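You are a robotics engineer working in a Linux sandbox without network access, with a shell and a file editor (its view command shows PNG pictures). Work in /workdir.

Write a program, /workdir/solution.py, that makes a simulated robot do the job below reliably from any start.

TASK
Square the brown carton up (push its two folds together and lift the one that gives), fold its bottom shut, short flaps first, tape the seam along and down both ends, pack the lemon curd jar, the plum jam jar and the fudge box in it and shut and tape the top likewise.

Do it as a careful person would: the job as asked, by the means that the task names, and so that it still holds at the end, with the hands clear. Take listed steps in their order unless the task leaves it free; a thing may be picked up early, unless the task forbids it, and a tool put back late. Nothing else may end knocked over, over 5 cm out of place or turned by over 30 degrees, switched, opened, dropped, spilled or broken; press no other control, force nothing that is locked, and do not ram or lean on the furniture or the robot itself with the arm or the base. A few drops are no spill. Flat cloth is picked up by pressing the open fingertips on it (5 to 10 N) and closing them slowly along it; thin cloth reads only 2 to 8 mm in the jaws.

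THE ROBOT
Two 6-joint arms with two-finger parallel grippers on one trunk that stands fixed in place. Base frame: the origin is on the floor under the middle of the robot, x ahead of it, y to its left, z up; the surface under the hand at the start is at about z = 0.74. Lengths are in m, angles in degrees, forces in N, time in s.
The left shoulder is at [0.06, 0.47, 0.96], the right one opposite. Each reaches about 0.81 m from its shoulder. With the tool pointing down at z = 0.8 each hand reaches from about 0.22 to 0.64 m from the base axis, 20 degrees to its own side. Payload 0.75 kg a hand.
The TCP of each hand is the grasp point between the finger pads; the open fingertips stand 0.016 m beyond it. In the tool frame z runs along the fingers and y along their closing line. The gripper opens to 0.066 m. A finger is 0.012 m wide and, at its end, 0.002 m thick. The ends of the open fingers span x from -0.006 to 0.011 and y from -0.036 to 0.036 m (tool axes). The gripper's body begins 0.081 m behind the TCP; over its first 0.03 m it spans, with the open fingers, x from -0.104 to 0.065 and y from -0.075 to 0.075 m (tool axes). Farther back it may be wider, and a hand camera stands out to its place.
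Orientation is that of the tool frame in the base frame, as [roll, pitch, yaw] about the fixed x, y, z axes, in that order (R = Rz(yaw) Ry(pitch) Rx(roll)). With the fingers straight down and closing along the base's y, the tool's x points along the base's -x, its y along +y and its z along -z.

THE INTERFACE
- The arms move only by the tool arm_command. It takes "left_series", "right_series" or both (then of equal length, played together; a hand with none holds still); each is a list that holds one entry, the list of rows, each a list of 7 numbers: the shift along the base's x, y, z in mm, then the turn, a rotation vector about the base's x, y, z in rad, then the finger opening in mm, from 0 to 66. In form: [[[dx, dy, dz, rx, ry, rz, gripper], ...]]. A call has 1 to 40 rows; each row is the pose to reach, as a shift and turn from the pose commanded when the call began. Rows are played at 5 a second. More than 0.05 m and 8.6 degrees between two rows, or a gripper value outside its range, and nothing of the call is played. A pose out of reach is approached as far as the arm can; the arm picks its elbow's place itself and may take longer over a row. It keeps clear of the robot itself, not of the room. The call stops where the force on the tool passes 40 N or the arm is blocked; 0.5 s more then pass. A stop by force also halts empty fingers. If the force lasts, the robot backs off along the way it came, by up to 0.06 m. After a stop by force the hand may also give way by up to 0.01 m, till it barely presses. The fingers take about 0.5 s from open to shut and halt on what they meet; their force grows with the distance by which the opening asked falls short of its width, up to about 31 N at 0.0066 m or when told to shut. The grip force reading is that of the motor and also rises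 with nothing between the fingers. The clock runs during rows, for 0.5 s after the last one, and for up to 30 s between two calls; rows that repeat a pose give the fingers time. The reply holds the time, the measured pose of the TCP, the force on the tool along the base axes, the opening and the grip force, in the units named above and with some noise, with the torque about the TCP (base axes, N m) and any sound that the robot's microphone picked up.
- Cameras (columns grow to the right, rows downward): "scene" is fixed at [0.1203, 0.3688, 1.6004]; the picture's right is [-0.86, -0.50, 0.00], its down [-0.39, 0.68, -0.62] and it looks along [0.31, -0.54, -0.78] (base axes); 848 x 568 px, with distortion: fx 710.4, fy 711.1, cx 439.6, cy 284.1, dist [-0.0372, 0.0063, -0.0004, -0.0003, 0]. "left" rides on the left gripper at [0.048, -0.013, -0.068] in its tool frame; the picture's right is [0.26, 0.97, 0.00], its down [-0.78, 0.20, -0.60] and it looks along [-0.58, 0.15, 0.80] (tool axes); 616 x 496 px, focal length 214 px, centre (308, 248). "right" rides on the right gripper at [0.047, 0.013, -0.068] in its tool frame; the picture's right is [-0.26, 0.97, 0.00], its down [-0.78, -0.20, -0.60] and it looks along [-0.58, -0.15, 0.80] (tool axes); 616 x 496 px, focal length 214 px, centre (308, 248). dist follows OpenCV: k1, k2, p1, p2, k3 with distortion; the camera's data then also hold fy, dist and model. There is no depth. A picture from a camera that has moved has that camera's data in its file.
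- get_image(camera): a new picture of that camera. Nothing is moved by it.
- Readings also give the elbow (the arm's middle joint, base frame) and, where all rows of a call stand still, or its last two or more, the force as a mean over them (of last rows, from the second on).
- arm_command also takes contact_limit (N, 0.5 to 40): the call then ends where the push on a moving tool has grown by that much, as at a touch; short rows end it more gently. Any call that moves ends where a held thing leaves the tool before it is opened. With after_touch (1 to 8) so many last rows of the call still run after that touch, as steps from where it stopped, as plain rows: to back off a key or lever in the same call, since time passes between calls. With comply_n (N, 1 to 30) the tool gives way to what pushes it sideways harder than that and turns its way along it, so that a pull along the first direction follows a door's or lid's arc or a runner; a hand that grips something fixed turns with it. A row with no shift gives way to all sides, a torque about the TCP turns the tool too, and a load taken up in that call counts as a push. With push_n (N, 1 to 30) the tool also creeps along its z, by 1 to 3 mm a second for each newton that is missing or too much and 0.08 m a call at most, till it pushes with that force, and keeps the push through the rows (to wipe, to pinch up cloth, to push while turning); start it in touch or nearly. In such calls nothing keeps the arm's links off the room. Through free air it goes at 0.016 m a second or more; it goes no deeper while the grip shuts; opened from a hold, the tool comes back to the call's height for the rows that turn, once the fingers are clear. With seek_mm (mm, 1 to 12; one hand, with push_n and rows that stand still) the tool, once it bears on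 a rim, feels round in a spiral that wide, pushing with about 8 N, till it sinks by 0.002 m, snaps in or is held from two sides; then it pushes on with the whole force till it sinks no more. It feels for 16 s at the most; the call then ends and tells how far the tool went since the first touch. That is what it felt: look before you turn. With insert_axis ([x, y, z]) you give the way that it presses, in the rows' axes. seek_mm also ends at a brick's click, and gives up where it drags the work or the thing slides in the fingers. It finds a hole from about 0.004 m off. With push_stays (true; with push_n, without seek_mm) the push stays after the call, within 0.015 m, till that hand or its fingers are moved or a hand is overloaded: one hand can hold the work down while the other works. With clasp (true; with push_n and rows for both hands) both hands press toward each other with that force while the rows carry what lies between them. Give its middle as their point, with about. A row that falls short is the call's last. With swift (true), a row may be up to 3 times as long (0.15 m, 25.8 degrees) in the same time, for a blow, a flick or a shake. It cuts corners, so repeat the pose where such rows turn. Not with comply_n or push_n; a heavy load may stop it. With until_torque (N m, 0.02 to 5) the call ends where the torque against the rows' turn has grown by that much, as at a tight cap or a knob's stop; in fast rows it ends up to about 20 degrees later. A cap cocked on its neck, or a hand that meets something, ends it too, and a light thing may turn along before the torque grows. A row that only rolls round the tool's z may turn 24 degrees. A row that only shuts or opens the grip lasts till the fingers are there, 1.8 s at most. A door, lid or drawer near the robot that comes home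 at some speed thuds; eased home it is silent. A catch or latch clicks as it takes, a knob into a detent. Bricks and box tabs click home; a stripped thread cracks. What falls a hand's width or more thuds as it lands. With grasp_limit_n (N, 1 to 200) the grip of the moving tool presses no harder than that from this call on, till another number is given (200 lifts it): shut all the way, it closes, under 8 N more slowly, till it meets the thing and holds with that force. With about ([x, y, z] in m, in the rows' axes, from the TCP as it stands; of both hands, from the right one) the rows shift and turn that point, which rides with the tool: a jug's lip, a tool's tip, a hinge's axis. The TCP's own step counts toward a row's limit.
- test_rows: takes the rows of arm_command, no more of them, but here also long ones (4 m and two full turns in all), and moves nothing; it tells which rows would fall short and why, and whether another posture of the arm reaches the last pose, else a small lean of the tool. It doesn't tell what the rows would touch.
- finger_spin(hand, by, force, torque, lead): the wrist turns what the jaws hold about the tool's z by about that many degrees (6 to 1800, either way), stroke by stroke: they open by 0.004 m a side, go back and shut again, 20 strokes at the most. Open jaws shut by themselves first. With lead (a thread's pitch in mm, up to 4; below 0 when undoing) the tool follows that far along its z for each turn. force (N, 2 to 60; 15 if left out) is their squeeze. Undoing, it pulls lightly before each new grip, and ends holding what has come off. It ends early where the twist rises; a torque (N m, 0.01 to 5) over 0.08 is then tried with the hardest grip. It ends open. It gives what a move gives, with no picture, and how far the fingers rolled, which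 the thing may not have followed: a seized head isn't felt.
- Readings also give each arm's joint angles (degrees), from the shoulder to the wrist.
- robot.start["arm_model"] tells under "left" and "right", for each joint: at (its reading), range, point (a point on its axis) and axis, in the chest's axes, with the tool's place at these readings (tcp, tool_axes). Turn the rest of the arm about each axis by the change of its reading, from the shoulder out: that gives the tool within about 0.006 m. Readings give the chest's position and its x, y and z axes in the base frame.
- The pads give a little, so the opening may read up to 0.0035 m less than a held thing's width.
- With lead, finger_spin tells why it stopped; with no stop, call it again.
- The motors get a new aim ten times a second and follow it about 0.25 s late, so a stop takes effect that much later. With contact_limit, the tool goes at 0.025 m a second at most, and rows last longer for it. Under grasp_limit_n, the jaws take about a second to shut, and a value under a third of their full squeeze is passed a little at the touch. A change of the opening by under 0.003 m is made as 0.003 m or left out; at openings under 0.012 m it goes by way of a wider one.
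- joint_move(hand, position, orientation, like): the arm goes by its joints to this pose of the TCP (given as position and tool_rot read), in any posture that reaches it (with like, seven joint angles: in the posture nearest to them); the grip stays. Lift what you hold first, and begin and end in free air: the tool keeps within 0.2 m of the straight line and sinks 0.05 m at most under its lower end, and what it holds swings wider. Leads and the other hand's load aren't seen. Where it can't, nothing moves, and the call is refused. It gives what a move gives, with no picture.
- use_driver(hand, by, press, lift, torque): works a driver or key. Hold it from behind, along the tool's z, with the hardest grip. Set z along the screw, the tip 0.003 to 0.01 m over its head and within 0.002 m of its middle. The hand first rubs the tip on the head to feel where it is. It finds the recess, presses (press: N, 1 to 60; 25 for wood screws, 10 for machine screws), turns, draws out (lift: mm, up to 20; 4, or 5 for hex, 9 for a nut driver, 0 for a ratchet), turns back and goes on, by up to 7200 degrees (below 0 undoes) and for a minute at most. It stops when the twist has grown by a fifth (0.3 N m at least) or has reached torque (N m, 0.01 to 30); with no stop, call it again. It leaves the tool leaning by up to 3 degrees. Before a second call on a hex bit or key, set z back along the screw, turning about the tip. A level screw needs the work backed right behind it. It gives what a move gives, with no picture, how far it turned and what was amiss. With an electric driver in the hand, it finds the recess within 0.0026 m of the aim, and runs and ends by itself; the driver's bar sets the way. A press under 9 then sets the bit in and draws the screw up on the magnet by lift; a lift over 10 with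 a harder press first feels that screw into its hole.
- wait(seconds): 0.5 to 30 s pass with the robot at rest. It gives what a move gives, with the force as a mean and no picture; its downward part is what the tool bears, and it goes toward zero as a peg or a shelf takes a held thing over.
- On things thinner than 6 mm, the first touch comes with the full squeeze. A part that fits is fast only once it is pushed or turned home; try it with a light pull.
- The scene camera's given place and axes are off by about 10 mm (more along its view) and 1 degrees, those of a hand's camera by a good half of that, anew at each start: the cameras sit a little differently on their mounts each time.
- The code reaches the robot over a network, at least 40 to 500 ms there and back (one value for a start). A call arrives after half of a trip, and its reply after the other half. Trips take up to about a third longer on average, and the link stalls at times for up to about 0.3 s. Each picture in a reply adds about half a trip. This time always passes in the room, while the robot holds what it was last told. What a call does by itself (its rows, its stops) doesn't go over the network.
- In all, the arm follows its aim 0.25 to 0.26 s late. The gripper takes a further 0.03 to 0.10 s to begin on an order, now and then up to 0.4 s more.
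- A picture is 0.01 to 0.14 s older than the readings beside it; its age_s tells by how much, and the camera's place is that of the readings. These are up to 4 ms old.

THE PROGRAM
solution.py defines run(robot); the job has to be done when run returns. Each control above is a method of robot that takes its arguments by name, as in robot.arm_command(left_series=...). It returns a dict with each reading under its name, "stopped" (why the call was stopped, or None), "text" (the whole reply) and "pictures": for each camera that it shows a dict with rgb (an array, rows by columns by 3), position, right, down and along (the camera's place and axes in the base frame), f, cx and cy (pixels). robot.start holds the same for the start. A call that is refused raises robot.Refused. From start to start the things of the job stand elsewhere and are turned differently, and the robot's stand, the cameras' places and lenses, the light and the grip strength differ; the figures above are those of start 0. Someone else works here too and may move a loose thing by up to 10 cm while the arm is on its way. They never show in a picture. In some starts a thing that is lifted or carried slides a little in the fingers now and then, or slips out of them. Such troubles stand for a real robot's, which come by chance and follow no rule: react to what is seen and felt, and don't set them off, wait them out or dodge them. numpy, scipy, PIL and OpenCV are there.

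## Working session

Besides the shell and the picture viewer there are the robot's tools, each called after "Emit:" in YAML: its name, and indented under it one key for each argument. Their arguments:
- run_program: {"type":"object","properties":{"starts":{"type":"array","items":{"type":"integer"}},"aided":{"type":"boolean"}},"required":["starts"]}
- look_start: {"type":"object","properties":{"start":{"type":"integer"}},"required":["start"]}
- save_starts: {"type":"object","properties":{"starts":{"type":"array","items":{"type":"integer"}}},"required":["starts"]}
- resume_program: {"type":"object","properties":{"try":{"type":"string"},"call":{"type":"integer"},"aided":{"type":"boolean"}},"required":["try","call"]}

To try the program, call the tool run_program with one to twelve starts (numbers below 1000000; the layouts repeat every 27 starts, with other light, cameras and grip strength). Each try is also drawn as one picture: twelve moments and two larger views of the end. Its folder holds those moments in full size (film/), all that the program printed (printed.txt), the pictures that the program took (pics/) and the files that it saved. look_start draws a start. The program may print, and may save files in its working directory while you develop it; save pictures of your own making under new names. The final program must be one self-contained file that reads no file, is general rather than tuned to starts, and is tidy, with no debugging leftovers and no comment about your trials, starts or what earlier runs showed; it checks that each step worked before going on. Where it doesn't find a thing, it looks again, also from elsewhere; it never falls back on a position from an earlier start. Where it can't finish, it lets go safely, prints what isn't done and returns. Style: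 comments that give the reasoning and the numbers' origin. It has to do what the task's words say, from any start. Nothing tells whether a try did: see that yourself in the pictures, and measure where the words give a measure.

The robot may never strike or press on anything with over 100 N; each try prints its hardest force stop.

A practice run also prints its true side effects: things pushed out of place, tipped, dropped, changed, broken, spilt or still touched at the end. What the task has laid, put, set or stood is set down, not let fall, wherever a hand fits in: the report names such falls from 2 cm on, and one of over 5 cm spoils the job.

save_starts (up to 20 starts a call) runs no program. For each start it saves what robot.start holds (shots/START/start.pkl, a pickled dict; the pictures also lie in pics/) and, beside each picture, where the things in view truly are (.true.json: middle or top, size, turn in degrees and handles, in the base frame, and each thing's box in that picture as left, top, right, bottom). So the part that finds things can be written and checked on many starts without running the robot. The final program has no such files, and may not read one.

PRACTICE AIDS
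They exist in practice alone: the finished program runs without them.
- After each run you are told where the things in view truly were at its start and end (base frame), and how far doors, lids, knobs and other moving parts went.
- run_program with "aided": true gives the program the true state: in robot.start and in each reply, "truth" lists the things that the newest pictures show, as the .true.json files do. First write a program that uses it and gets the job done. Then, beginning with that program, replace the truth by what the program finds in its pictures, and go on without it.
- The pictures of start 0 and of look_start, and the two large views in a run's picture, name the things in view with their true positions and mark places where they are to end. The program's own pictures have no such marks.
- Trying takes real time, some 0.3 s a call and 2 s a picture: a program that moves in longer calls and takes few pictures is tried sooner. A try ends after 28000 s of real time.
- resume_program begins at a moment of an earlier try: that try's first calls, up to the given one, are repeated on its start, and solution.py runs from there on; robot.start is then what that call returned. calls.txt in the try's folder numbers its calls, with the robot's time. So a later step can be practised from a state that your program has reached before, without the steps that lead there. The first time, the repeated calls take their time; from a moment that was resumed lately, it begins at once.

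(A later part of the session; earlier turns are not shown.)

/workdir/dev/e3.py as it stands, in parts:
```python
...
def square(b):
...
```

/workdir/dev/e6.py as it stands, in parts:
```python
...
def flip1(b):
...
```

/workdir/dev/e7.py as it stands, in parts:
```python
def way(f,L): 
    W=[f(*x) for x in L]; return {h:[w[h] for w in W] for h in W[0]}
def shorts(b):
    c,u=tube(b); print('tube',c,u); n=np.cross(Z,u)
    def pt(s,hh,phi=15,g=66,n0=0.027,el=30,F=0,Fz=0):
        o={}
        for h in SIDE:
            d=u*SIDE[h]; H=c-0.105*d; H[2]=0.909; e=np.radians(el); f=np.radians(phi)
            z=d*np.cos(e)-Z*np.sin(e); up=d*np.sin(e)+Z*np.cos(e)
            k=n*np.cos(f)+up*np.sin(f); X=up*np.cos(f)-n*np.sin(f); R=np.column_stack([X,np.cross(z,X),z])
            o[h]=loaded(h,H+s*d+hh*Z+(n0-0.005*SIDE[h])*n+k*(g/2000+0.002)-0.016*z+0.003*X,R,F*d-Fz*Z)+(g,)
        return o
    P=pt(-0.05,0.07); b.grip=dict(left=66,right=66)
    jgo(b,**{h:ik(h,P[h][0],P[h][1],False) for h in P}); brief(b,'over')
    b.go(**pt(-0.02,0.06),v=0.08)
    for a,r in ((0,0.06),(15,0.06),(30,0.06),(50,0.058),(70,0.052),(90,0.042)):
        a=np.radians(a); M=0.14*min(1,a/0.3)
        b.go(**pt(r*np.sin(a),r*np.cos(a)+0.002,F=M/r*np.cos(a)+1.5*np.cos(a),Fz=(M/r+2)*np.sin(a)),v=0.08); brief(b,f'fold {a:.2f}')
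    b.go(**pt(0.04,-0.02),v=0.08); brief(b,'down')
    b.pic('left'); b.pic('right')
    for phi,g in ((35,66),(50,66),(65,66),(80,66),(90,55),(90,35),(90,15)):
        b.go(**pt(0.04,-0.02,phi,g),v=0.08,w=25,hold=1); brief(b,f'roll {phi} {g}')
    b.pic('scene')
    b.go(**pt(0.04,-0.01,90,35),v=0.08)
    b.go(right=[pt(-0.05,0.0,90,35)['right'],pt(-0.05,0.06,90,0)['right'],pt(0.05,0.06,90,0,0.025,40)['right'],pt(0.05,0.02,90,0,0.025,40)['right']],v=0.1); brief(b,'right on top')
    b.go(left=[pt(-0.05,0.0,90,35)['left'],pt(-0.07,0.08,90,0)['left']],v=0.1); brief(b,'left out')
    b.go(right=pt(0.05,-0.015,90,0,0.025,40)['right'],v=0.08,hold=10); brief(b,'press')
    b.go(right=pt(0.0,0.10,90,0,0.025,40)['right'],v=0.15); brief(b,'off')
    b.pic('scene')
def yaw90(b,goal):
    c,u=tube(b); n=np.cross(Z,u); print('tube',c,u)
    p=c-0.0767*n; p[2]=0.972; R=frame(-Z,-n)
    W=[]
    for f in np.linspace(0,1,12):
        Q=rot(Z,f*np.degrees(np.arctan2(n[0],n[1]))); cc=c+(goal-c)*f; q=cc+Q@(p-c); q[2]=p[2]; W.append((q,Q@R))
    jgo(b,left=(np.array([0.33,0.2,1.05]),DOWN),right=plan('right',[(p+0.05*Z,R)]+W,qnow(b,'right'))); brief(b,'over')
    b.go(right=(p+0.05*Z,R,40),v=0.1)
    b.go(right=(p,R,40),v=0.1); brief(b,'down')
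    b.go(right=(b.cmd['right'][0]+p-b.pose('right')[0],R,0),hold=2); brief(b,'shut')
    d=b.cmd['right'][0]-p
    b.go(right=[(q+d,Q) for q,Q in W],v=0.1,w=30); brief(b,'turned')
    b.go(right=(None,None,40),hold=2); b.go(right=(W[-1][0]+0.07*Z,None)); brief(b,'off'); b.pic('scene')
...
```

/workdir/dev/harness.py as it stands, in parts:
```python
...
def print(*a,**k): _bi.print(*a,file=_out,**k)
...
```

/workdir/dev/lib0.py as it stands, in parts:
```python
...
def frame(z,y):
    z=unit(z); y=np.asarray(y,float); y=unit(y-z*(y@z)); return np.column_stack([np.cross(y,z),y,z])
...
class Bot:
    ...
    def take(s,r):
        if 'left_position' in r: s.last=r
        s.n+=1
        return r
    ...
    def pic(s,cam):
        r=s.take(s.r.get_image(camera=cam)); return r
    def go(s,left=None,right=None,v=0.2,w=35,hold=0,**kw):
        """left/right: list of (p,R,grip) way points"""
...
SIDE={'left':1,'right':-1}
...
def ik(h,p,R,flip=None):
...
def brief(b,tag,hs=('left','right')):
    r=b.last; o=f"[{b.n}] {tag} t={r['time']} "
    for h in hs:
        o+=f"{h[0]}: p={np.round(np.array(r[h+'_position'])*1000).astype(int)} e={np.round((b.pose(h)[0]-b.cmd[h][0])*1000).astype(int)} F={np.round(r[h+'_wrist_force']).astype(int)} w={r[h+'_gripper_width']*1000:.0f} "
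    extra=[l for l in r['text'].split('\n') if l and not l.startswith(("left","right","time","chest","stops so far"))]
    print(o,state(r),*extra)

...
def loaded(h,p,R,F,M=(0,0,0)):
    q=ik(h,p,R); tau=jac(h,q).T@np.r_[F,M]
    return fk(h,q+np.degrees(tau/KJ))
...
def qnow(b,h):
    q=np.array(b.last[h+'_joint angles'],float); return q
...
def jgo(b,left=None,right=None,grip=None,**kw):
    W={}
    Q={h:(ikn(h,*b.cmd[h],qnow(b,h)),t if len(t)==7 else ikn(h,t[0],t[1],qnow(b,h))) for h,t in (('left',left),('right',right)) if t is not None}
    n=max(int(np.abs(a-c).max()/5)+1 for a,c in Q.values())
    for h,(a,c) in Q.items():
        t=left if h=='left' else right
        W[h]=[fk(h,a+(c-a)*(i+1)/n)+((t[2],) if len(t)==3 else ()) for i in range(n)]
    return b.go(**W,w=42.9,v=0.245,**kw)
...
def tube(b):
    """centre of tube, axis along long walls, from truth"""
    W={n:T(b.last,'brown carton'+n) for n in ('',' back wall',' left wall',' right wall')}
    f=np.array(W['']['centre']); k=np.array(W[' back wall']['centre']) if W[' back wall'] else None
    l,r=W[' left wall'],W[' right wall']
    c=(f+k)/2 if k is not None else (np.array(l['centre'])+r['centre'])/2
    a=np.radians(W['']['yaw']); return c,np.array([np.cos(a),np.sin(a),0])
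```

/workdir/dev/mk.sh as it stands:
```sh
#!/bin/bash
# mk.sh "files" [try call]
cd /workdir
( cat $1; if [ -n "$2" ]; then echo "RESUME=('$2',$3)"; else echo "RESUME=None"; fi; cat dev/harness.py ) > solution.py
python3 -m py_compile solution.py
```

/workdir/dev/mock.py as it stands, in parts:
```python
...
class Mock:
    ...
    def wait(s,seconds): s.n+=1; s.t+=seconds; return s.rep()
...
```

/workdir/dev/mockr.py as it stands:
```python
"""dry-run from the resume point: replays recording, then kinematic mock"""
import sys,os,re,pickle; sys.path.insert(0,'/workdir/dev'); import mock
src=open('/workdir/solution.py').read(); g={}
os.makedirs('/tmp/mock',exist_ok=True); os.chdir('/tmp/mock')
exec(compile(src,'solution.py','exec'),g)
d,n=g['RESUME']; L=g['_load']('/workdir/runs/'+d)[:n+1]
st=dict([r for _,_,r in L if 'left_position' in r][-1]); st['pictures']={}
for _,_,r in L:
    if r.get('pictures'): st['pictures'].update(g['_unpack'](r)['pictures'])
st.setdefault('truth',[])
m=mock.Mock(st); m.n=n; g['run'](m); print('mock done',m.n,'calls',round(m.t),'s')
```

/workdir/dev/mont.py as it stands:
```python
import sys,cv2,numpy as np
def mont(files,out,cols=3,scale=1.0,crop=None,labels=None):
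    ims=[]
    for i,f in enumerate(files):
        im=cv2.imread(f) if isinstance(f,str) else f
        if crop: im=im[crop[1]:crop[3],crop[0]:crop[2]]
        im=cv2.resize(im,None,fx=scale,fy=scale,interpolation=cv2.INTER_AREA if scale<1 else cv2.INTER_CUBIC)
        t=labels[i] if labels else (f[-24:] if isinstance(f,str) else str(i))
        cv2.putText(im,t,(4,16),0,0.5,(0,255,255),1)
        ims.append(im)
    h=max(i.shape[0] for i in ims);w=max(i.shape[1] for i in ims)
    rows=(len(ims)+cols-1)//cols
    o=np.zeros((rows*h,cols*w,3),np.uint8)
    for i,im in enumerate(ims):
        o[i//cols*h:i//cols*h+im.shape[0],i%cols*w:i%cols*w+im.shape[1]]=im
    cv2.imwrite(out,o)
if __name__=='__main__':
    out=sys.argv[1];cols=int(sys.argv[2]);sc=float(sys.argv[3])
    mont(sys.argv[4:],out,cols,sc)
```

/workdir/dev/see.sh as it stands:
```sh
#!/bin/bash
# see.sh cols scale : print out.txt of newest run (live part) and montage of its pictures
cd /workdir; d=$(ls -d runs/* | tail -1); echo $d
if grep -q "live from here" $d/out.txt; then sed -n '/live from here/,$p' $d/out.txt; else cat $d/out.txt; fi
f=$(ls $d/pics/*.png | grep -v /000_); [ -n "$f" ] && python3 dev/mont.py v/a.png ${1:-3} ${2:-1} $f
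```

View /workdir/v/a.png

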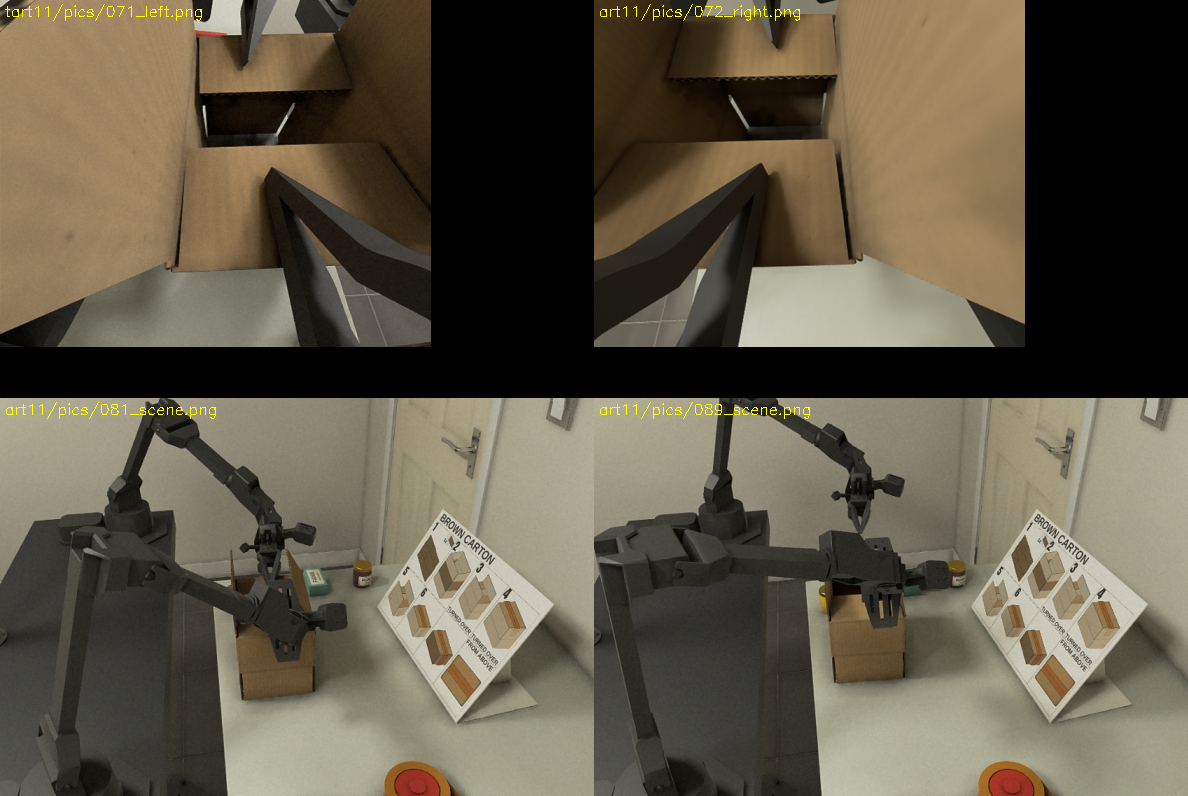

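```bash
cd /workdir; python3 - <<'EOF'
s=open('/workdir/dev/e7.py').read()
i=s.index('def yaw90')
s='''def way(f,L): 
    W=[f(*x) for x in L]; return {h:[w[h] for w in W] for h in W[0]}
def shorts(b):
    c,u=tube(b); print('tube',c,u); n=np.cross(Z,u)
    def pt(s,hh,phi=15,g=66,n0=0.04,el=30,F=0,Fz=0,which=1):
        o={}
        for h in SIDE:
            d=u*SIDE[h]; H=c-0.105*d; H[2]=0.909; e=np.radians(el); f=np.radians(phi)
            z=d*np.cos(e)-Z*np.sin(e); up=d*np.sin(e)+Z*np.cos(e)
            k=n*np.cos(f)+up*np.sin(f); X=up*np.cos(f)-n*np.sin(f); R=np.column_stack([X,np.cross(z,X),z])
            o[h]=loaded(h,H+s*d+hh*Z+(n0-0.005*SIDE[h])*n+which*k*(g/2000+0.002)-0.016*z+0.003*X,R,F*d-Fz*Z)+(g,)
        return o
    P=pt(-0.05,0.07); b.grip=dict(left=66,right=66)
    jgo(b,**{h:ik(h,P[h][0],P[h][1],False) for h in P}); brief(b,'over')
    b.go(**pt(-0.02,0.06),v=0.08)
    L=[]
    for a,r in ((0,0.06),(15,0.06),(30,0.06),(50,0.058),(70,0.052),(90,0.042)):
        a=np.radians(a); M=0.14*min(1,a/0.3)
        L.append((r*np.sin(a),r*np.cos(a)+0.002,15,66,0.04,30,M/r*np.cos(a)+1.5*np.cos(a),(M/r+2)*np.sin(a)))
    b.go(**way(pt,L),v=0.06); brief(b,'fold')
    for phi,g,n0 in ((35,66,0.037),(50,62,0.034),(65,54,0.032),(80,46,0.03),(90,40,0.03)):
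        b.go(**pt(0.04,0.004,phi,g,n0,Fz=6),v=0.08,w=25,hold=1); brief(b,f'roll {phi} {g}')
    b.pic('left')
    b.go(**pt(0.03,0.04,90,66,0.03,50,Fz=3,which=-1),v=0.05,w=20); brief(b,'out')
    b.go(**pt(0.028,0.008,90,66,0.025,50,Fz=7,which=-1),v=0.05,w=20,hold=10); brief(b,'press')
    b.pic('scene')
    b.go(**pt(0.028,0.08,90,66,0.025,50,which=-1),v=0.1,w=20); brief(b,'off')
    b.go(**pt(-0.06,0.13,90,66,0.025,50,which=-1)); brief(b,'off')
    b.pic('scene')
'''+s[i:]
open('/workdir/dev/e7.py','w').write(s)
EOF
cat > dev/e8.py <<'EOF'
def longs(b,top=0.9125):
    c,u=tube(b); print('tube',c,u); u=u*np.sign(u[0]); n=np.cross(Z,u); c[2]=top
    def pt(h,s,hh,el,x,g=50,F=0,Fz=0):
        d=-n*SIDE[h]; H=c-0.0767*d; e=np.radians(el)
        z=d*np.cos(e)-Z*np.sin(e); X=d*np.sin(e)+Z*np.cos(e); R=np.column_stack([X,np.cross(z,X),z])
        return loaded(h,H+s*d+hh*Z+x*u-R@[-0.006,0,0.016],R,F*d-Fz*Z)+(g,)
    P=dict(left=pt('left',0.04,0.10,40,-0.04),right=pt('right',-0.06,0.11,40,0.0)); b.grip=dict(left=50,right=50)
    jgo(b,right=(b.cmd['right'][0]+[0,-0.1,0.02],b.cmd['right'][1]))
    jgo(b,**{h:ik(h,P[h][0],P[h][1],False) for h in P}); brief(b,'over'); print(qnow(b,'left'),qnow(b,'right'))
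    b.go(left=[pt('left',0.035,0.045,40,-0.04),pt('left',0.05,0.002,40,-0.04,Fz=8)],right=pt('right',-0.025,0.06,40,0.0),v=0.08); brief(b,'left flap')
    for a in (0,20,45,70,90):
        a=np.radians(a); r=0.06
        b.go(right=pt('right',r*np.sin(a),r*np.cos(a)+0.002,40,0.02,F=3*np.cos(a),Fz=7*np.sin(a)),v=0.08); brief(b,f'fold {a:.2f}')
    b.pic('scene')
    b.go(left=[pt('left',0.057,0.012,30,-0.065),pt('left',0.097,0.012,24,-0.065)],v=0.08); brief(b,'across')
    b.go(left=pt('left',0.097,0.002,24,-0.065,Fz=10),v=0.08); brief(b,'press')
    b.go(right=[pt('right',0.05,0.05,40,0.02),pt('right',-0.06,0.11,40,0.02)]); brief(b,'off')
    b.pic('scene'); b.pic('right'); b.take(b.r.wait(seconds=0.5))
def run(robot):
    b=Bot(robot); square(b); flip1(b); shorts(b); yaw90(b,np.array([0.385,-0.11,0])); longs(b)
EOF
dev/mk.sh "dev/lib0.py dev/e3.py dev/e6.py dev/e7.py dev/e8.py" 025_start11 44;  python3 dev/mockr.py 2>&1 | tail -20
```

```text
              ~~^^^^^^^^^^^^^^^^^^^^^^^^^^^
  File "solution.py", line 317, in pt
    return loaded(h,H+s*d+hh*Z+x*u-R@[-0.006,0,0.016],R,F*d-Fz*Z)+(g,)
           ~~~~~~^^^^^^^^^^^^^^^^^^^^^^^^^^^^^^^^^^^^^^^^^^^^^^^^
  File "solution.py", line 120, in loaded
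    q=ik(h,p,R); tau=jac(h,q).T@np.r_[F,M]
                     ~~~^^^^^
  File "solution.py", line 113, in jac
    p,R=fk(h,q); J=np.zeros((6,7))
        ~~^^^^^
  File "solution.py", line 77, in fk
    q=np.radians(q); m=-SIDE[h]
TypeError: loop of ufunc does not support argument 0 of type NoneType which has no callable radians method

mock done 67 calls 36 s
```

Emit:
resume_program:
  try: "025_start11"
  call: 44
  aided: true

```text
start 11: the program ran to its end; ended at 126 s after 39 calls; force stops 3, the hardest at 40 N; side effects: gift carton back bottom is still touched; picture: runs/029_start11/film.png
truly, at the start (base frame, m): brown carton middle [0.494, -0.057, 0.742], turned -88.0 degrees; lemon curd jar middle [0.336, 0.157, 0.772], turned 67.0 degrees; brown carton inside top [0.452, -0.058, 0.818], turned -88.0 degrees; plum jam jar middle [0.69, 0.217, 0.772], turned 40.0 degrees; fudge box middle [0.558, 0.223, 0.757], turned 90.0 degrees; brown carton left bottom flap middle [0.411, -0.029, 0.748], turned to 0.0 degrees (shut 90.0, open 0.0); brown carton front bottom flap middle [0.408, -0.06, 0.742], turned to 0.0 degrees (shut 90.0, open 0.0); brown carton back bottom flap middle [0.413, -0.209, 0.751], turned to 0.0 degrees (shut 90.0, open 0.0); brown carton left wall middle [0.493, -0.027, 0.748], turned to 2.0 degrees (shut 90.0, open 0.0); brown carton right bottom flap middle [0.418, -0.239, 0.744], turned to -0.0 degrees (shut 90.0, open 0.0); brown carton back wall middle [0.499, -0.207, 0.751], turned to 178.0 degrees (shut 90.0, open 0.0); brown carton left top flap middle [0.576, -0.024, 0.748], turned to 0.0 degrees (shut 90.0, open 0.0); brown carton right wall middle [0.5, -0.237, 0.744], turned to 2.0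 degrees (shut 90.0, open 0.0); brown carton front top flap middle [0.581, -0.054, 0.742], turned to 0.0 degrees (shut 90.0, open 0.0); brown carton back top flap middle [0.586, -0.204, 0.751], turned to 0.0 degrees (shut 90.0, open 0.0)
truly, at the end (base frame, m): brown carton middle [0.403, -0.143, 0.864], turned 3.0 degrees; brown carton inside top [0.399, -0.066, 0.906], turned 3.0 degrees; plum jam jar middle [0.69, 0.217, 0.772], turned 40.0 degrees; fudge box middle [0.558, 0.223, 0.757], turned 90.0 degrees; brown carton front bottom flap middle [0.403, -0.143, 0.95], turned to 0.2 degrees (shut 90.0, open 0.0); brown carton left bottom flap middle [0.333, -0.071, 0.915], turned to 80.2 degrees (shut 90.0, open 0.0); brown carton back bottom flap middle [0.402, -0.008, 0.945], turned to 30.0 degrees (shut 90.0, open 0.0); brown carton left wall middle [0.295, -0.072, 0.864], turned to 87.4 degrees (shut 90.0, open 0.0); brown carton right bottom flap middle [0.47, -0.06, 0.909], turned to 88.3 degrees (shut 90.0, open 0.0); brown carton back wall middle [0.401, 0.011, 0.864], turned to 92.6 degrees (shut 90.0, open 0.0); brown carton left top flap middle [0.295, -0.072, 0.782], turned to -0.0 degrees (shut 90.0, open 0.0); brown carton right wall middle [0.509, -0.06, 0.864], turned to 87.4 degrees (shut 90.0, open 0.0); brown carton front top flap middle [0.403, -0.142, 0.778], turned to 1.4 degrees (shut 90.0, open 0.0); brown carton back top flap middle [0.401, 0.011, 0.778], turned to -0.5 degrees (shut 90.0, open 0.0); brown carton right top flap middle [0.509, -0.06, 0.782], turned to -0.0 degrees (shut 90.0, open 0.0); red tape gun middle [0.549, -0.487, 0.769], turned -13.0 degrees
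truly, parts that move: brown carton left bottom flap turns from 90 (shut) to 0 (open) degrees: 0 at the start, 0 to 94.4 on the way, 80.2 at the end; brown carton front bottom flap turns from 90 (shut) to 0 (open) degrees: 0 at the start, -1.3 to 2 on the way, 0.2 at the end; brown carton back bottom flap turns from 90 (shut) to 0 (open) degrees: 0 at the start, -0.9 to 55 on the way, 30 at the end; brown carton left wall turns from 90 (shut) to 0 (open) degrees: 2 at the start, 2 to 93.1 on the way, 87.4 at the end; brown carton right bottom flap turns from 90 (shut) to 0 (open) degrees: -0 at the start, -0 to 113.5 on the way, 88.3 at the end; brown carton back wall turns from 90 (shut) to 0 (open) degrees: 178 at the start, 86.9 to 178 on the way, 92.6 at the end; brown carton left top flap turns from 90 (shut) to 0 (open) degrees: 0 at the start, 0 to 0 on the way, -0 at the end; brown carton right wall turns from 90 (shut) to 0 (open) degrees: 2 at the start, 2 to 93.1 on the way, 87.4 at the end
```

```bash
cd /workdir; dev/see.sh 3 0.6 | cut -c1-230 | tail -42
```

```text
runs/029_start11
======== live from here
tube [ 0.39   -0.0745  0.864 ] [-0.0523 -0.9986  0.    ]
[45] over t=64.9 l: p=[465  86 998] e=[-1  2  1] F=[-7  4  0] w=66 r: p=[ 459 -240  995] e=[ 0  1 -3] F=[-1 -1 -3] w=66  C[0.313, -0.075, 0.864] yaw-93.0 tilt90 rw=93 lw=93 
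[47] fold t=69.3 l: p=[459  -8 922] e=[-1 -4 12] F=[ 1 -2  6] w=65 r: p=[ 464 -147  930] e=[ 2  4 14] F=[2 1 6] w=65  C[0.312, -0.073, 0.864] yaw-93.0 tilt90 lbf=94 rbf=95 lw=92 rw=92 fbf=-1 ftf=1 
[48] roll 35 66 t=70.8 l: p=[451 -12 930] e=[ 0 -5 11] F=[ 5 -6  9] w=65 r: p=[ 455 -142  938] e=[ 3  6 13] F=[8 5 7] w=65  C[0.314, -0.073, 0.864] yaw-93.0 tilt90 lbf=94 rbf=96 lw=92 rw=92 fbf=-1 
[49] roll 50 62 t=72.4 l: p=[442 -13 935] e=[ 3 -4 12] F=[ 8 -7 10] w=62 r: p=[ 445 -140  943] e=[ 3  5 13] F=[7 4 8] w=61  C[0.313, -0.073, 0.864] yaw-92.0 tilt90 lbf=92 rbf=94 bbf=18 lw=92 rw=92 fbf=-1 ftf=1 
[50] roll 65 54 t=74.0 l: p=[433 -11 937] e=[ 5 -3 13] F=[ 6 -6  9] w=54 r: p=[ 436 -140  944] e=[ 5  4 14] F=[6 4 6] w=54  C[0.302, -0.072, 0.864] yaw-92.0 tilt90 lbf=92 bbf=28 rbf=94 lw=92 rw=92 fbf=-1 btf=-5 ftf=5 
[51] roll 80 46 t=76.1 l: p=[420 -11 933] e=[ 2 -4 10] F=[ 6 -8  7] w=46 r: p=[ 425 -141  940] e=[ 5  4 11] F=[7 4 5] w=46  C[0.296, -0.072, 0.863] yaw-92.0 tilt90 lbf=94 rbf=96 bbf=47 lw=91 rw=91 fbf=-1 btf=-6 ftf=8 
STOP: stopped in row 3 (right hand): the held thing left the tool; the commanded pose is now the measured one
[52] roll 90 40 t=77.8 l: p=[420  -8 933] e=[0 0 0] F=[ 0  0 -1] w=35 r: p=[ 424 -143  938] e=[0 0 0] F=[ 0 -1  2] w=39  C[0.298, -0.073, 0.865] yaw-92.0 tilt90 lbf=93 rbf=97 bbf=55 lw=92 rw=92 fbf=-1 ftf=6  stopped in row 3 (righ
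[54] out t=79.7 l: p=[414  39 929] e=[-3  0 -1] F=[-3  3 -1] w=66 r: p=[ 411 -180  945] e=[-3 10 12] F=[-4  1 10] w=65  C[0.266, -0.132, 0.868] yaw-74.0 tilt90 rbf=109 bbf=44 rw=87 lw=87 lbf=84 fbf=-1 ftf=1 
STOP: stopped in row 7 (right hand): the force on the tool passed its limit at 40 N (the readings are from after the stop); the commanded pose is now the measured one
[55] press t=81.6 l: p=[407  43 892] e=[0 0 0] F=[ 0 -1  0] w=66 r: p=[ 416 -175  943] e=[0 0 0] F=[0 1 5] w=66  C[0.27, -0.129, 0.864] yaw-73.0 tilt90 rbf=114 bbf=41 rw=87 lw=87 lbf=84 fbf=-1 btf=5 ftf=-3  stopped in row 7 (right
[57] off t=83.5 l: p=[414  38 968] e=[  1  -1 -11] F=[ 1 -1 -5] w=66 r: p=[ 411 -193  968] e=[  0  -3 -11] F=[ 0  1 -6] w=66  C[0.268, -0.165, 0.865] yaw-69.0 tilt84 rbf=103 bbf=27 rw=87 fbf=-1 lbf=79 lw=87 
[58] off t=84.7 l: p=[ 424  124 1027] e=[ 6 -2 -2] F=[ 9 -5  0] w=66 r: p=[ 411 -280 1024] e=[ 4 -2 -5] F=[ 5  1 -2] w=66  C[0.316, -0.226, 0.864] yaw-70.0 tilt90 rbf=88 bbf=21 fbf=-1 rw=88 lbf=77 lw=88 btf=1 
tube [ 0.389 -0.202  0.864] [ 0.342  -0.9397  0.    ]
[60] over t=88.8 l: p=[ 334  196 1050] e=[ 4 -4  0] F=[ 1 -1 -4] w=66 r: p=[ 319 -232 1016] e=[ 2 -4 -6] F=[-1 -1 -4] w=66  C[0.316, -0.226, 0.864] yaw-70.0 tilt90 fbf=-1 rbf=88 lbf=77 bbf=21 rw=88 lw=88 btf=1 
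[62] down t=91.0 l: p=[ 334  197 1051] e=[ 4 -3  1] F=[ 3 -2 -3] w=66 r: p=[ 320 -232  976] e=[ 3 -4  5] F=[1 1 3] w=40  C[0.316, -0.226, 0.864] yaw-70.0 tilt90 fbf=-1 rbf=88 lbf=77 bbf=21 rw=88 lw=88 btf=1 
[63] shut t=92.2 l: p=[ 334  197 1051] e=[ 4 -3  1] F=[ 2 -2 -2] w=66 r: p=[ 321 -232  975] e=[ 7 -7  7] F=[ 2 -2 11] w=2  C[0.32, -0.224, 0.864] yaw-69.0 tilt90 rbf=88 lbf=77 bbf=21 rw=88 lw=88 btf=1 
[64] turned t=97.3 l: p=[ 334  197 1052] e=[ 4 -3  2] F=[ 1 -2 -2] w=66 r: p=[ 387 -190  974] e=[ 5 -7  7] F=[-6 -6  7] w=2  C[0.379, -0.193, 0.864] yaw-3.0 tilt90 fbf=2 rbf=88 lbf=77 bbf=21 rw=88 lw=88 ftf=-2 btf=2 
[66] off t=99.7 l: p=[ 334  197 1053] e=[ 4 -3  3] F=[ 2 -2 -1] w=66 r: p=[ 387 -188 1031] e=[  2  -2 -11] F=[-1  0 -4] w=40  C[0.379, -0.194, 0.864] yaw-3.0 tilt90 fbf=1 rbf=88 lbf=77 bbf=21 rw=88 lw=88 ftf=-1 btf=1 
tube [ 0.386  -0.1175  0.864 ] [ 0.9986 -0.0523  0.    ]
[70] over t=111.6 l: p=[ 351  -70 1030] e=[2 1 3] F=[-5  8 -1] w=50 r: p=[ 383 -265 1034] e=[ 5 -3 -3] F=[8 0 1] w=51  C[0.379, -0.194, 0.864] yaw-3.0 tilt90 bbf=21 fbf=1 lbf=77 rbf=88 lw=88 rw=88 ftf=-1 btf=1 
[ 52.9  28.2   0.   67.8  37.6  50.6 123.9] [  9.8  -3.8   0.  112.6  51.7  69.3  82.7]
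STOP: stopped in row 9 (left hand): the force on the tool passed its limit at 40 N (the readings are from after the stop); the commanded pose is now the measured one
[71] left flap t=114.3 l: p=[350 -87 986] e=[0 0 0] F=[0 1 2] w=50 r: p=[ 385 -233  991] e=[0 0 0] F=[-1  0  0] w=51  C[0.379, -0.209, 0.864] yaw-3.0 tilt90 bbf=24 lbf=78 rbf=88 lw=87 rw=87 ftf=5 btf=-3  stopped in row 9 (left han
[72] fold 0.00 t=115.5 l: p=[351 -86 985] e=[1 1 0] F=[-1  0  1] w=50 r: p=[ 395 -199  989] e=[-3 -2 -2] F=[-5 -2  0] w=51  C[0.386, -0.178, 0.864] yaw0.0 tilt90 bbf=24 lbf=78 rbf=88 lw=87 rw=87 ftf=1 
[73] fold 0.35 t=116.4 l: p=[351 -86 985] e=[1 1 0] F=[-1  0  0] w=50 r: p=[ 395 -180  980] e=[-3 -1 -2] F=[-6 -3 -1] w=51  C[0.387, -0.159, 0.864] yaw0.0 tilt90 lbf=78 bbf=24 rbf=88 lw=87 rw=87 
[74] fold 0.79 t=117.4 l: p=[351 -86 985] e=[1 1 0] F=[ 0  0 -1] w=50 r: p=[ 396 -161  961] e=[-3 -2 -1] F=[-5 -3  0] w=51  C[0.387, -0.14, 0.864] yaw0.0 tilt90 fbf=1 lbf=78 bbf=23 rbf=88 lw=88 rw=88 btf=1 
[75] fold 1.22 t=118.4 l: p=[351 -86 985] e=[ 1  1 -1] F=[ 0 -1  0] w=50 r: p=[ 399 -149  938] e=[-1 -1  2] F=[-2 -2  2] w=51  C[0.387, -0.127, 0.864] yaw0.0 tilt90 fbf=1 lbf=78 bbf=23 rbf=88 lw=88 rw=88 btf=2 
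[76] fold 1.57 t=119.4 l: p=[351 -86 985] e=[ 1  1 -1] F=[ 0  0 -1] w=50 r: p=[ 403 -147  918] e=[1 0 4] F=[1 0 4] w=51  C[0.388, -0.124, 0.864] yaw0.0 tilt90 fbf=1 lbf=78 bbf=23 rbf=88 lw=88 rw=88 btf=2 
[78] across t=121.5 l: p=[ 341 -111  961] e=[20 12 25] F=[-6 20 18] w=50 r: p=[ 416 -167  914] e=[ 15 -20   0] F=[  2 -13   3] w=50  C[0.394, -0.143, 0.863] yaw1.0 tilt90 lbf=78 rbf=88 bbf=27 lw=87 ftf=11 rw=87 btf=-5 
STOP: stopped in row 4 (left hand): the force on the tool passed its limit at 40 N (the readings are from after the stop); the commanded pose is now the measured one
[79] press t=123.1 l: p=[ 343 -112  962] e=[0 0 0] F=[-1  3  3] w=50 r: p=[ 417 -169  913] e=[0 0 0] F=[ 1 -1  0] w=51  C[0.397, -0.145, 0.863] yaw2.0 tilt90 lbf=80 rbf=88 bbf=30 lw=87 ftf=8 rw=87 btf=-3  stopped in row 4 (left ha
[80] off t=124.9 l: p=[ 347 -111  962] e=[3 1 0] F=[-1  1  2] w=50 r: p=[ 402 -261 1035] e=[ 4  3 -2] F=[ 5  1 -2] w=51  C[0.403, -0.142, 0.864] yaw3.0 tilt90 lbf=80 bbf=30 lw=87 rbf=88 rw=87 ftf=1 
```

View /workdir/v/a.png

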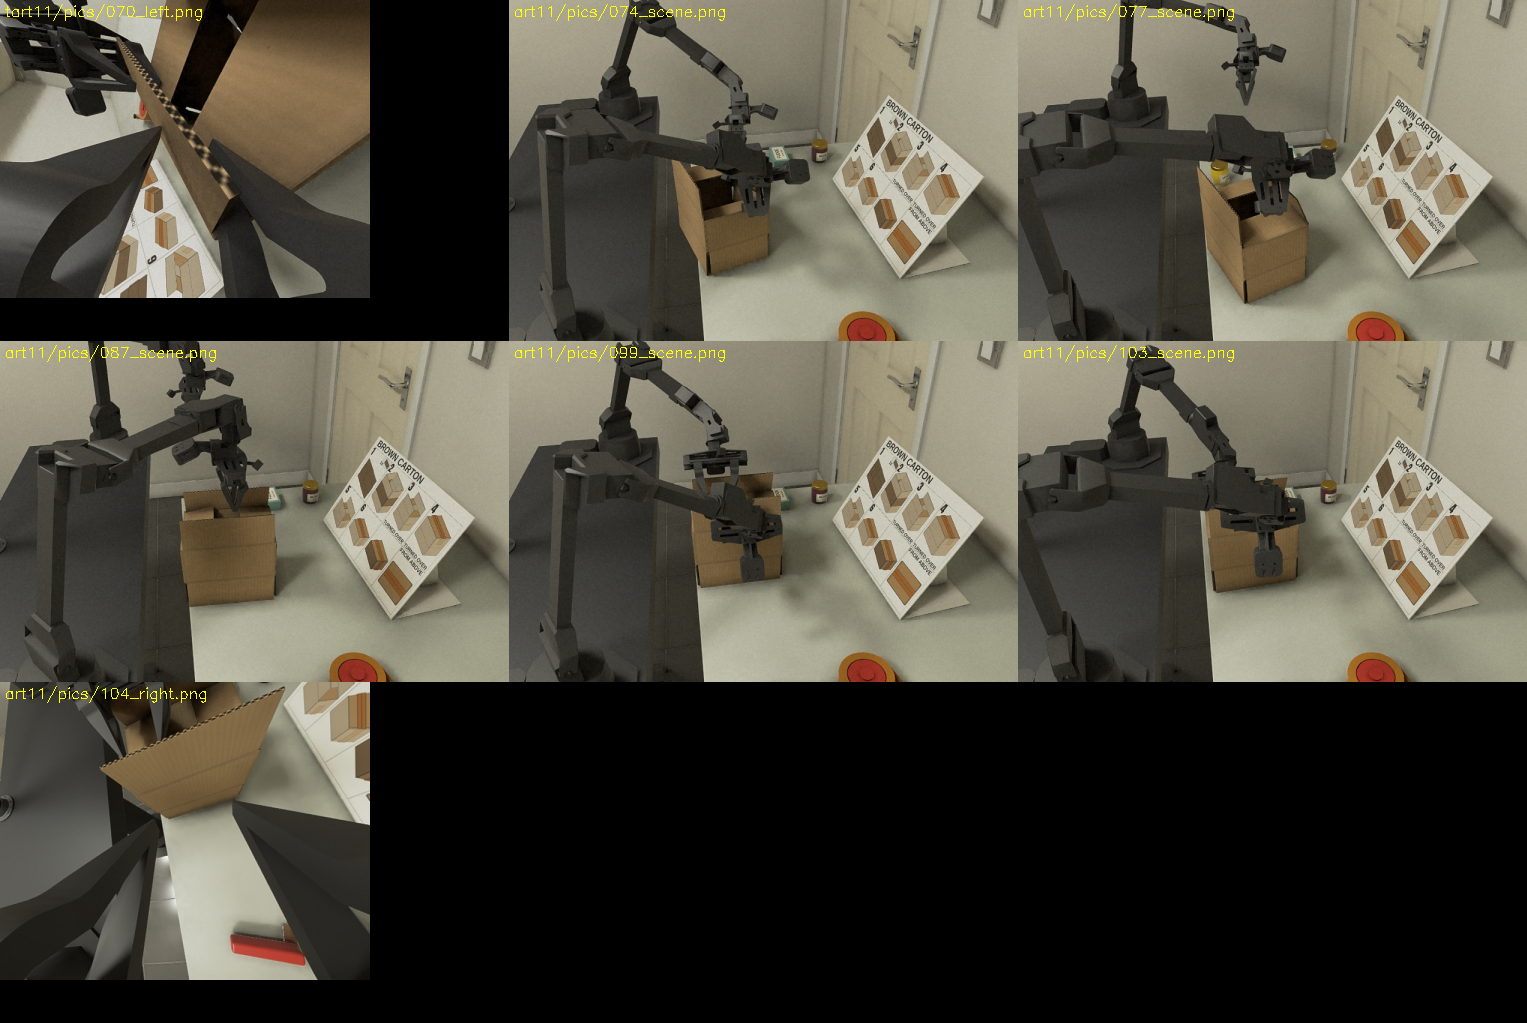

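```bash
cd /workdir; cp dev/e7.py dev/e7_straddle.py; python3 - <<'EOF'
s=open('/workdir/dev/e7.py').read()
i=s.index('def yaw90')
s='''def way(f,L): 
    W=[f(*x) for x in L]; return {h:[w[h] for w in W] for h in W[0]}
def shorts(b):
    c,u=tube(b); print('tube',c,u); n=np.cross(Z,u)
    def pt(s,hh,g=66,F=0,Fz=0):
        o={}
        for h in SIDE:
            d=u*SIDE[h]; H=c-0.105*d; H[2]=0.909
            R=frame(-Z+0.18*d+0.15*n,-u); k=R[:,1]*np.sign(R[:,1]@d)
            o[h]=loaded(h,H+s*d+hh*Z+(0.01-0.005*SIDE[h])*n-k*(g/2000)-R@[0.0025,0,0.016],R,F*d-Fz*Z)+(g,)
        return o
    P=pt(-0.05,0.07); b.grip=dict(left=66,right=66)
    jgo(b,**{h:ik(h,P[h][0],P[h][1],False) for h in P}); brief(b,'over')
    b.go(**pt(-0.025,0.055),v=0.08)
    L=[]
    for a,r in ((0,0.055),(15,0.055),(30,0.055),(50,0.055),(70,0.052),(90,0.045)):
        a=np.radians(a); M=0.14*min(1,a/0.3)
        L.append((r*np.sin(a),r*np.cos(a)+0.002,66,M/r*np.cos(a)+1.5*np.cos(a),(M/r+2)*np.sin(a)))
    b.go(**way(pt,L),v=0.06); brief(b,'fold')
    b.go(**pt(0.042,-0.028,60,0,6),v=0.06); brief(b,'down')
    for s,g in ((0.03,40),(0.02,26),(0.014,19),(0.01,14)):
        b.go(**pt(s,-0.028,g,0,6),v=0.03,hold=1); brief(b,f'squeeze {g}'); print('    ff',b.last['left_finger_force'],b.last['right_finger_force'])
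    b.pic('scene')
    b.go(**pt(0.04,-0.022,60,0,4),v=0.08); brief(b,'open')
    b.go(**way(pt,((0.04,0.04),(-0.03,0.11))),v=0.15); brief(b,'off')
    b.pic('scene')
'''+s[i:]
open('/workdir/dev/e7.py','w').write(s)
EOF
dev/mk.sh "dev/lib0.py dev/e3.py dev/e6.py dev/e7.py" 025_start11 44;  python3 dev/mockr.py 2>&1 | tail -20
```

```text
mock done 56 calls 16 s
```

Emit:
resume_program:
  try: "025_start11"
  call: 44
  aided: true

```text
start 11: the program ran to its end; ended at 82 s after 12 calls; force stops 0; side effects: none; picture: runs/030_start11/film.png
truly, at the start (base frame, m): brown carton middle [0.494, -0.057, 0.742], turned -88.0 degrees; lemon curd jar middle [0.336, 0.157, 0.772], turned 67.0 degrees; brown carton inside top [0.452, -0.058, 0.818], turned -88.0 degrees; plum jam jar middle [0.69, 0.217, 0.772], turned 40.0 degrees; fudge box middle [0.558, 0.223, 0.757], turned 90.0 degrees; brown carton left bottom flap middle [0.411, -0.029, 0.748], turned to 0.0 degrees (shut 90.0, open 0.0); brown carton front bottom flap middle [0.408, -0.06, 0.742], turned to 0.0 degrees (shut 90.0, open 0.0); brown carton back bottom flap middle [0.413, -0.209, 0.751], turned to 0.0 degrees (shut 90.0, open 0.0); brown carton left wall middle [0.493, -0.027, 0.748], turned to 2.0 degrees (shut 90.0, open 0.0); brown carton right bottom flap middle [0.418, -0.239, 0.744], turned to -0.0 degrees (shut 90.0, open 0.0); brown carton back wall middle [0.499, -0.207, 0.751], turned to 178.0 degrees (shut 90.0, open 0.0); brown carton left top flap middle [0.576, -0.024, 0.748], turned to 0.0 degrees (shut 90.0, open 0.0); brown carton right wall middle [0.5, -0.237, 0.744], turned to 2.0 degrees (shut 90.0, open 0.0); brown carton front top flap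 middle [0.581, -0.054, 0.742], turned to 0.0 degrees (shut 90.0, open 0.0); brown carton back top flap middle [0.586, -0.204, 0.751], turned to 0.0 degrees (shut 90.0, open 0.0)
truly, at the end (base frame, m): brown carton middle [0.315, -0.065, 0.864], turned -94.0 degrees; lemon curd jar middle [0.336, 0.157, 0.772], turned 67.0 degrees; brown carton inside top [0.391, -0.07, 0.906], turned -94.0 degrees; plum jam jar middle [0.69, 0.217, 0.772], turned 40.0 degrees; fudge box middle [0.558, 0.223, 0.757], turned 90.0 degrees; brown carton left bottom flap middle [0.394, -0.004, 0.905], turned to 95.2 degrees (shut 90.0, open 0.0); brown carton right bottom flap middle [0.388, -0.142, 0.906], turned to 93.6 degrees (shut 90.0, open 0.0); brown carton left wall middle [0.398, 0.034, 0.864], turned to 87.9 degrees (shut 90.0, open 0.0); brown carton right wall middle [0.384, -0.179, 0.864], turned to 87.9 degrees (shut 90.0, open 0.0); brown carton back bottom flap middle [0.468, -0.08, 0.95], turned to 0.2 degrees (shut 90.0, open 0.0); brown carton front bottom flap middle [0.315, -0.065, 0.95], turned to 0.1 degrees (shut 90.0, open 0.0); brown carton back wall middle [0.468, -0.08, 0.864], turned to 92.1 degrees (shut 90.0, open 0.0); brown carton right top flap middle [0.384, -0.179, 0.782], turned to -0.0 degrees (shut 90.0, open 0.0); brown carton left top flap middle [0.398, 0.034, 0.782], turned to -0.0 degrees (shut 90.0, open 0.0); brown carton back top flap middle [0.468, -0.08, 0.778], turned to 0.3 degrees (shut 90.0, open 0.0); brown carton front top flap middle [0.316, -0.065, 0.778], turned to 1.4 degrees (shut 90.0, open 0.0)
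truly, parts that move: brown carton left bottom flap turns from 90 (shut) to 0 (open) degrees: 0 at the start, 0 to 167.6 on the way, 95.2 at the end; brown carton front bottom flap turns from 90 (shut) to 0 (open) degrees: 0 at the start, 0 to 0.1 on the way, 0.1 at the end; brown carton back bottom flap turns from 90 (shut) to 0 (open) degrees: 0 at the start, 0 to 0.2 on the way, 0.2 at the end; brown carton left wall turns from 90 (shut) to 0 (open) degrees: 2 at the start, 2 to 93.1 on the way, 87.9 at the end; brown carton right bottom flap turns from 90 (shut) to 0 (open) degrees: -0 at the start, -0 to 168.2 on the way, 93.6 at the end; brown carton back wall turns from 90 (shut) to 0 (open) degrees: 178 at the start, 86.9 to 178 on the way, 92.1 at the end; brown carton left top flap turns from 90 (shut) to 0 (open) degrees: 0 at the start, 0 to 0 on the way, -0 at the end; brown carton right wall turns from 90 (shut) to 0 (open) degrees: 2 at the start, 2 to 93.1 on the way, 87.9 at the end
```

```bash
cd /workdir; dev/see.sh 2 0.7 | cut -c1-230 | tail -42
```

```text
runs/030_start11
======== live from here
tube [ 0.39   -0.0745  0.864 ] [-0.0523 -0.9986  0.    ]
[45] over t=67.6 l: p=[406 117 978] e=[  0   2 -12] F=[ 2 -2 -3] w=66 r: p=[ 395 -266  987] e=[-1  0 -3] F=[ 1  0 -3] w=66  C[0.313, -0.075, 0.864] yaw-93.0 tilt90 lw=93 rw=93 
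[47] fold t=71.8 l: p=[398  19 919] e=[-1 -4 11] F=[ 1 -4  6] w=66 r: p=[ 398 -165  926] e=[ 0  8 15] F=[2 3 6] w=66  C[0.314, -0.072, 0.864] yaw-93.0 tilt90 lbf=91 rbf=87 lw=91 rw=91 ftf=1 
[48] down t=73.0 l: p=[398  22 886] e=[ 0 -2 11] F=[ 0 -2  6] w=60 r: p=[ 399 -170  895] e=[ 2  4 15] F=[3 2 7] w=60  C[0.315, -0.072, 0.864] yaw-93.0 tilt90 lbf=130 lw=91 rbf=126 rw=91 
[49] squeeze 40 t=74.0 l: p=[394  21 882] e=[-3 -6  5] F=[ 1 -2  3] w=41 r: p=[ 397 -169  893] e=[ 0  7 11] F=[2 3 3] w=40  C[0.313, -0.07, 0.864] yaw-93.0 tilt90 lbf=140 rbf=134 lw=89 rw=89 ftf=1 
    ff 1.5 1.8
STOP: stopped in row 2 (right hand): the held thing left the tool; the commanded pose is now the measured one
[50] squeeze 26 t=75.5 l: p=[394  26 877] e=[0 0 0] F=[-2  1  1] w=26 r: p=[ 397 -173  891] e=[0 0 0] F=[-1 -1  1] w=25  C[0.313, -0.069, 0.864] yaw-93.0 tilt90 lbf=156 lw=89 rbf=149 rw=89 ftf=1  stopped in row 2 (right hand): the
    ff 0.9 2.1
STOP: stopped in row 3 (left hand): the held thing left the tool; the commanded pose is now the measured one
[51] squeeze 19 t=77.0 l: p=[395  28 876] e=[0 0 0] F=[-3  1 -1] w=17 r: p=[ 397 -176  886] e=[0 0 0] F=[-1  0  1] w=20  C[0.313, -0.069, 0.864] yaw-93.0 tilt90 lbf=164 lw=89 rbf=158 rw=89 ftf=2  stopped in row 3 (left hand): the 
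    ff 1.8 1.0
[52] squeeze 14 t=78.7 l: p=[396  30 875] e=[-2 -3 -5] F=[  7 -10  -1] w=14 r: p=[ 397 -179  886] e=[1 4 1] F=[ 3  4 -1] w=12  C[0.314, -0.068, 0.864] yaw-93.0 tilt90 lbf=168 lw=88 rbf=168 rw=88 ftf=2 
    ff 0.9 2.0
[54] open t=80.1 l: p=[398  26 886] e=[-1  1 -1] F=[-4  4 -1] w=60 r: p=[ 398 -176  890] e=[-1 -1 -1] F=[-3 -2  0] w=60  C[0.315, -0.066, 0.864] yaw-94.0 tilt90 lbf=132 lw=88 rbf=135 rw=88 ftf=1 
[55] off t=82.1 l: p=[ 411   92 1024] e=[ 6 -3 -6] F=[ 8 -9  2] w=66 r: p=[ 399 -245 1022] e=[ 2  0 -7] F=[ 1  2 -4] w=66  C[0.315, -0.065, 0.864] yaw-94.0 tilt90 lbf=95 rbf=94 rw=88 lw=88 ftf=1 
```

```bash
cd /workdir; cat > dev/e8.py <<'EOF'
def longs(b,top=0.9125):
    c,u=tube(b); print('tube',c,u); u=u*np.sign(u[0]); n=np.cross(Z,u); c[2]=top
    def pt(h,s,hh,el,x,g=50,F=0,Fz=0):
        d=-n*SIDE[h]; H=c-0.0767*d; e=np.radians(el)
        z=d*np.cos(e)-Z*np.sin(e); X=d*np.sin(e)+Z*np.cos(e); R=np.column_stack([X,np.cross(z,X),z])
        return loaded(h,H+s*d+hh*Z+x*u-R@[-0.006,0,0.016],R,F*d-Fz*Z)+(g,)
    two=lambda s,hh,F=0,Fz=0: {h:pt(h,s,hh,40,0,50,F,Fz) for h in SIDE}
    P=two(-0.06,0.11); b.grip=dict(left=50,right=50)
    jgo(b,**{h:ik(h,P[h][0],P[h][1],False) for h in P}); brief(b,'over'); print(qnow(b,'left'),qnow(b,'right'))
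    b.go(**two(-0.025,0.06),v=0.1)
    for a in (0,20,45,70,90):
        a=np.radians(a); r=0.058; M=0.2*min(1,a/0.3)
        b.go(**two(r*np.sin(a),r*np.cos(a)+0.002,(M/r+1.5)*np.cos(a),(M/r+4)*np.sin(a)),v=0.08); brief(b,f'fold {a:.2f}')
    b.pic('scene')
    b.go(left=[pt('left',0.057,0.012,30,-0.06),pt('left',0.097,0.012,24,-0.06)],v=0.08); brief(b,'across')
    b.go(left=pt('left',0.097,0.002,24,-0.06,Fz=11),v=0.08); brief(b,'press')
    b.go(right=[pt('right',0.05,0.05,40,0.0),pt('right',-0.06,0.11,40,0.0)]); brief(b,'off')
    b.pic('scene'); b.pic('right'); b.take(b.r.wait(seconds=0.5))
def run(robot):
    b=Bot(robot); square(b); flip1(b); shorts(b); yaw90(b,np.array([0.385,-0.11,0])); longs(b)
EOF
dev/mk.sh "dev/lib0.py dev/e3.py dev/e6.py dev/e7.py dev/e8.py" 030_start11 56
```

```text
(no output)
```

Emit:
resume_program:
  try: "030_start11"
  call: 56
  aided: true

```text
start 11: the program ran to its end; ended at 121 s after 23 calls; force stops 1, the hardest at 40 N; side effects: gift carton back is still touched; gift carton back bottom is still touched; picture: runs/031_start11/film.png
truly, at the start (base frame, m): brown carton middle [0.494, -0.057, 0.742], turned -88.0 degrees; lemon curd jar middle [0.336, 0.157, 0.772], turned 67.0 degrees; brown carton inside top [0.452, -0.058, 0.818], turned -88.0 degrees; plum jam jar middle [0.69, 0.217, 0.772], turned 40.0 degrees; fudge box middle [0.558, 0.223, 0.757], turned 90.0 degrees; brown carton left bottom flap middle [0.411, -0.029, 0.748], turned to 0.0 degrees (shut 90.0, open 0.0); brown carton front bottom flap middle [0.408, -0.06, 0.742], turned to 0.0 degrees (shut 90.0, open 0.0); brown carton back bottom flap middle [0.413, -0.209, 0.751], turned to 0.0 degrees (shut 90.0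, open 0.0); brown carton left wall middle [0.493, -0.027, 0.748], turned to 2.0 degrees (shut 90.0, open 0.0); brown carton right bottom flap middle [0.418, -0.239, 0.744], turned to -0.0 degrees (shut 90.0, open 0.0); brown carton back wall middle [0.499, -0.207, 0.751], turned to 178.0 degrees (shut 90.0, open 0.0); brown carton left top flap middle [0.576, -0.024, 0.748], turned to 0.0 degrees (shut 90.0, open 0.0); brown carton right wall middle [0.5, -0.237, 0.744], turned to 2.0 degrees (shut 90.0, open 0.0); brown carton front top flap middle [0.581, -0.054, 0.742], turned to 0.0 degrees (shut 90.0, open 0.0); brown carton back top flap middle [0.586, -0.204, 0.751], turned to 0.0 degrees (shut 90.0, open 0.0)
truly, at the end (base frame, m): brown carton middle [0.369, -0.139, 0.864], turned 0.0 degrees; lemon curd jar middle [0.336, 0.157, 0.772], turned 67.0 degrees; plum jam jar middle [0.69, 0.217, 0.772], turned 40.0 degrees; fudge box middle [0.558, 0.223, 0.757], turned 90.0 degrees; brown carton front bottom flap middle [0.369, -0.137, 0.95], turned to 3.4 degrees (shut 90.0, open 0.0); brown carton left bottom flap middle [0.303, -0.064, 0.908], turned to 90.1 degrees (shut 90.0, open 0.0); brown carton back bottom flap middle [0.374, -0.015, 0.936], turned to 51.1 degrees (shut 90.0, open 0.0); brown carton right bottom flap middle [0.44, -0.06, 0.906], turned to 93.5 degrees (shut 90.0, open 0.0); brown carton left wall middle [0.265, -0.063, 0.864], turned to 87.4 degrees (shut 90.0, open 0.0); brown carton back wall middle [0.374, 0.014, 0.864], turned to 92.6 degrees (shut 90.0, open 0.0); brown carton right wall middle [0.478, -0.062, 0.864], turned to 87.4 degrees (shut 90.0, open 0.0); brown carton front top flap middle [0.369, -0.138, 0.778],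 turned to 1.1 degrees (shut 90.0, open 0.0); brown carton left top flap middle [0.265, -0.063, 0.782], turned to -0.0 degrees (shut 90.0, open 0.0); brown carton back top flap middle [0.374, 0.016, 0.778], turned to -3.1 degrees (shut 90.0, open 0.0); brown carton right top flap middle [0.478, -0.062, 0.782], turned to -0.0 degrees (shut 90.0, open 0.0); red tape gun middle [0.549, -0.487, 0.769], turned -13.0 degrees
truly, parts that move: brown carton left bottom flap turns from 90 (shut) to 0 (open) degrees: 0 at the start, 0 to 167.6 on the way, 90.1 at the end; brown carton front bottom flap turns from 90 (shut) to 0 (open) degrees: 0 at the start, -0.6 to 16.2 on the way, 3.4 at the end; brown carton back bottom flap turns from 90 (shut) to 0 (open) degrees: 0 at the start, 0 to 82.1 on the way, 51.1 at the end; brown carton left wall turns from 90 (shut) to 0 (open) degrees: 2 at the start, 2 to 93.1 on the way, 87.4 at the end; brown carton right bottom flap turns from 90 (shut) to 0 (open) degrees: -0 at the start, -0 to 168.2 on the way, 93.5 at the end; brown carton back wall turns from 90 (shut) to 0 (open) degrees: 178 at the start, 86.9 to 178 on the way, 92.6 at the end; brown carton left top flap turns from 90 (shut) to 0 (open) degrees: 0 at the start, 0 to 0 on the way, -0 at the end; brown carton right wall turns from 90 (shut) to 0 (open) degrees: 2 at the start, 2 to 93.1 on the way, 87.4 at the end
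```

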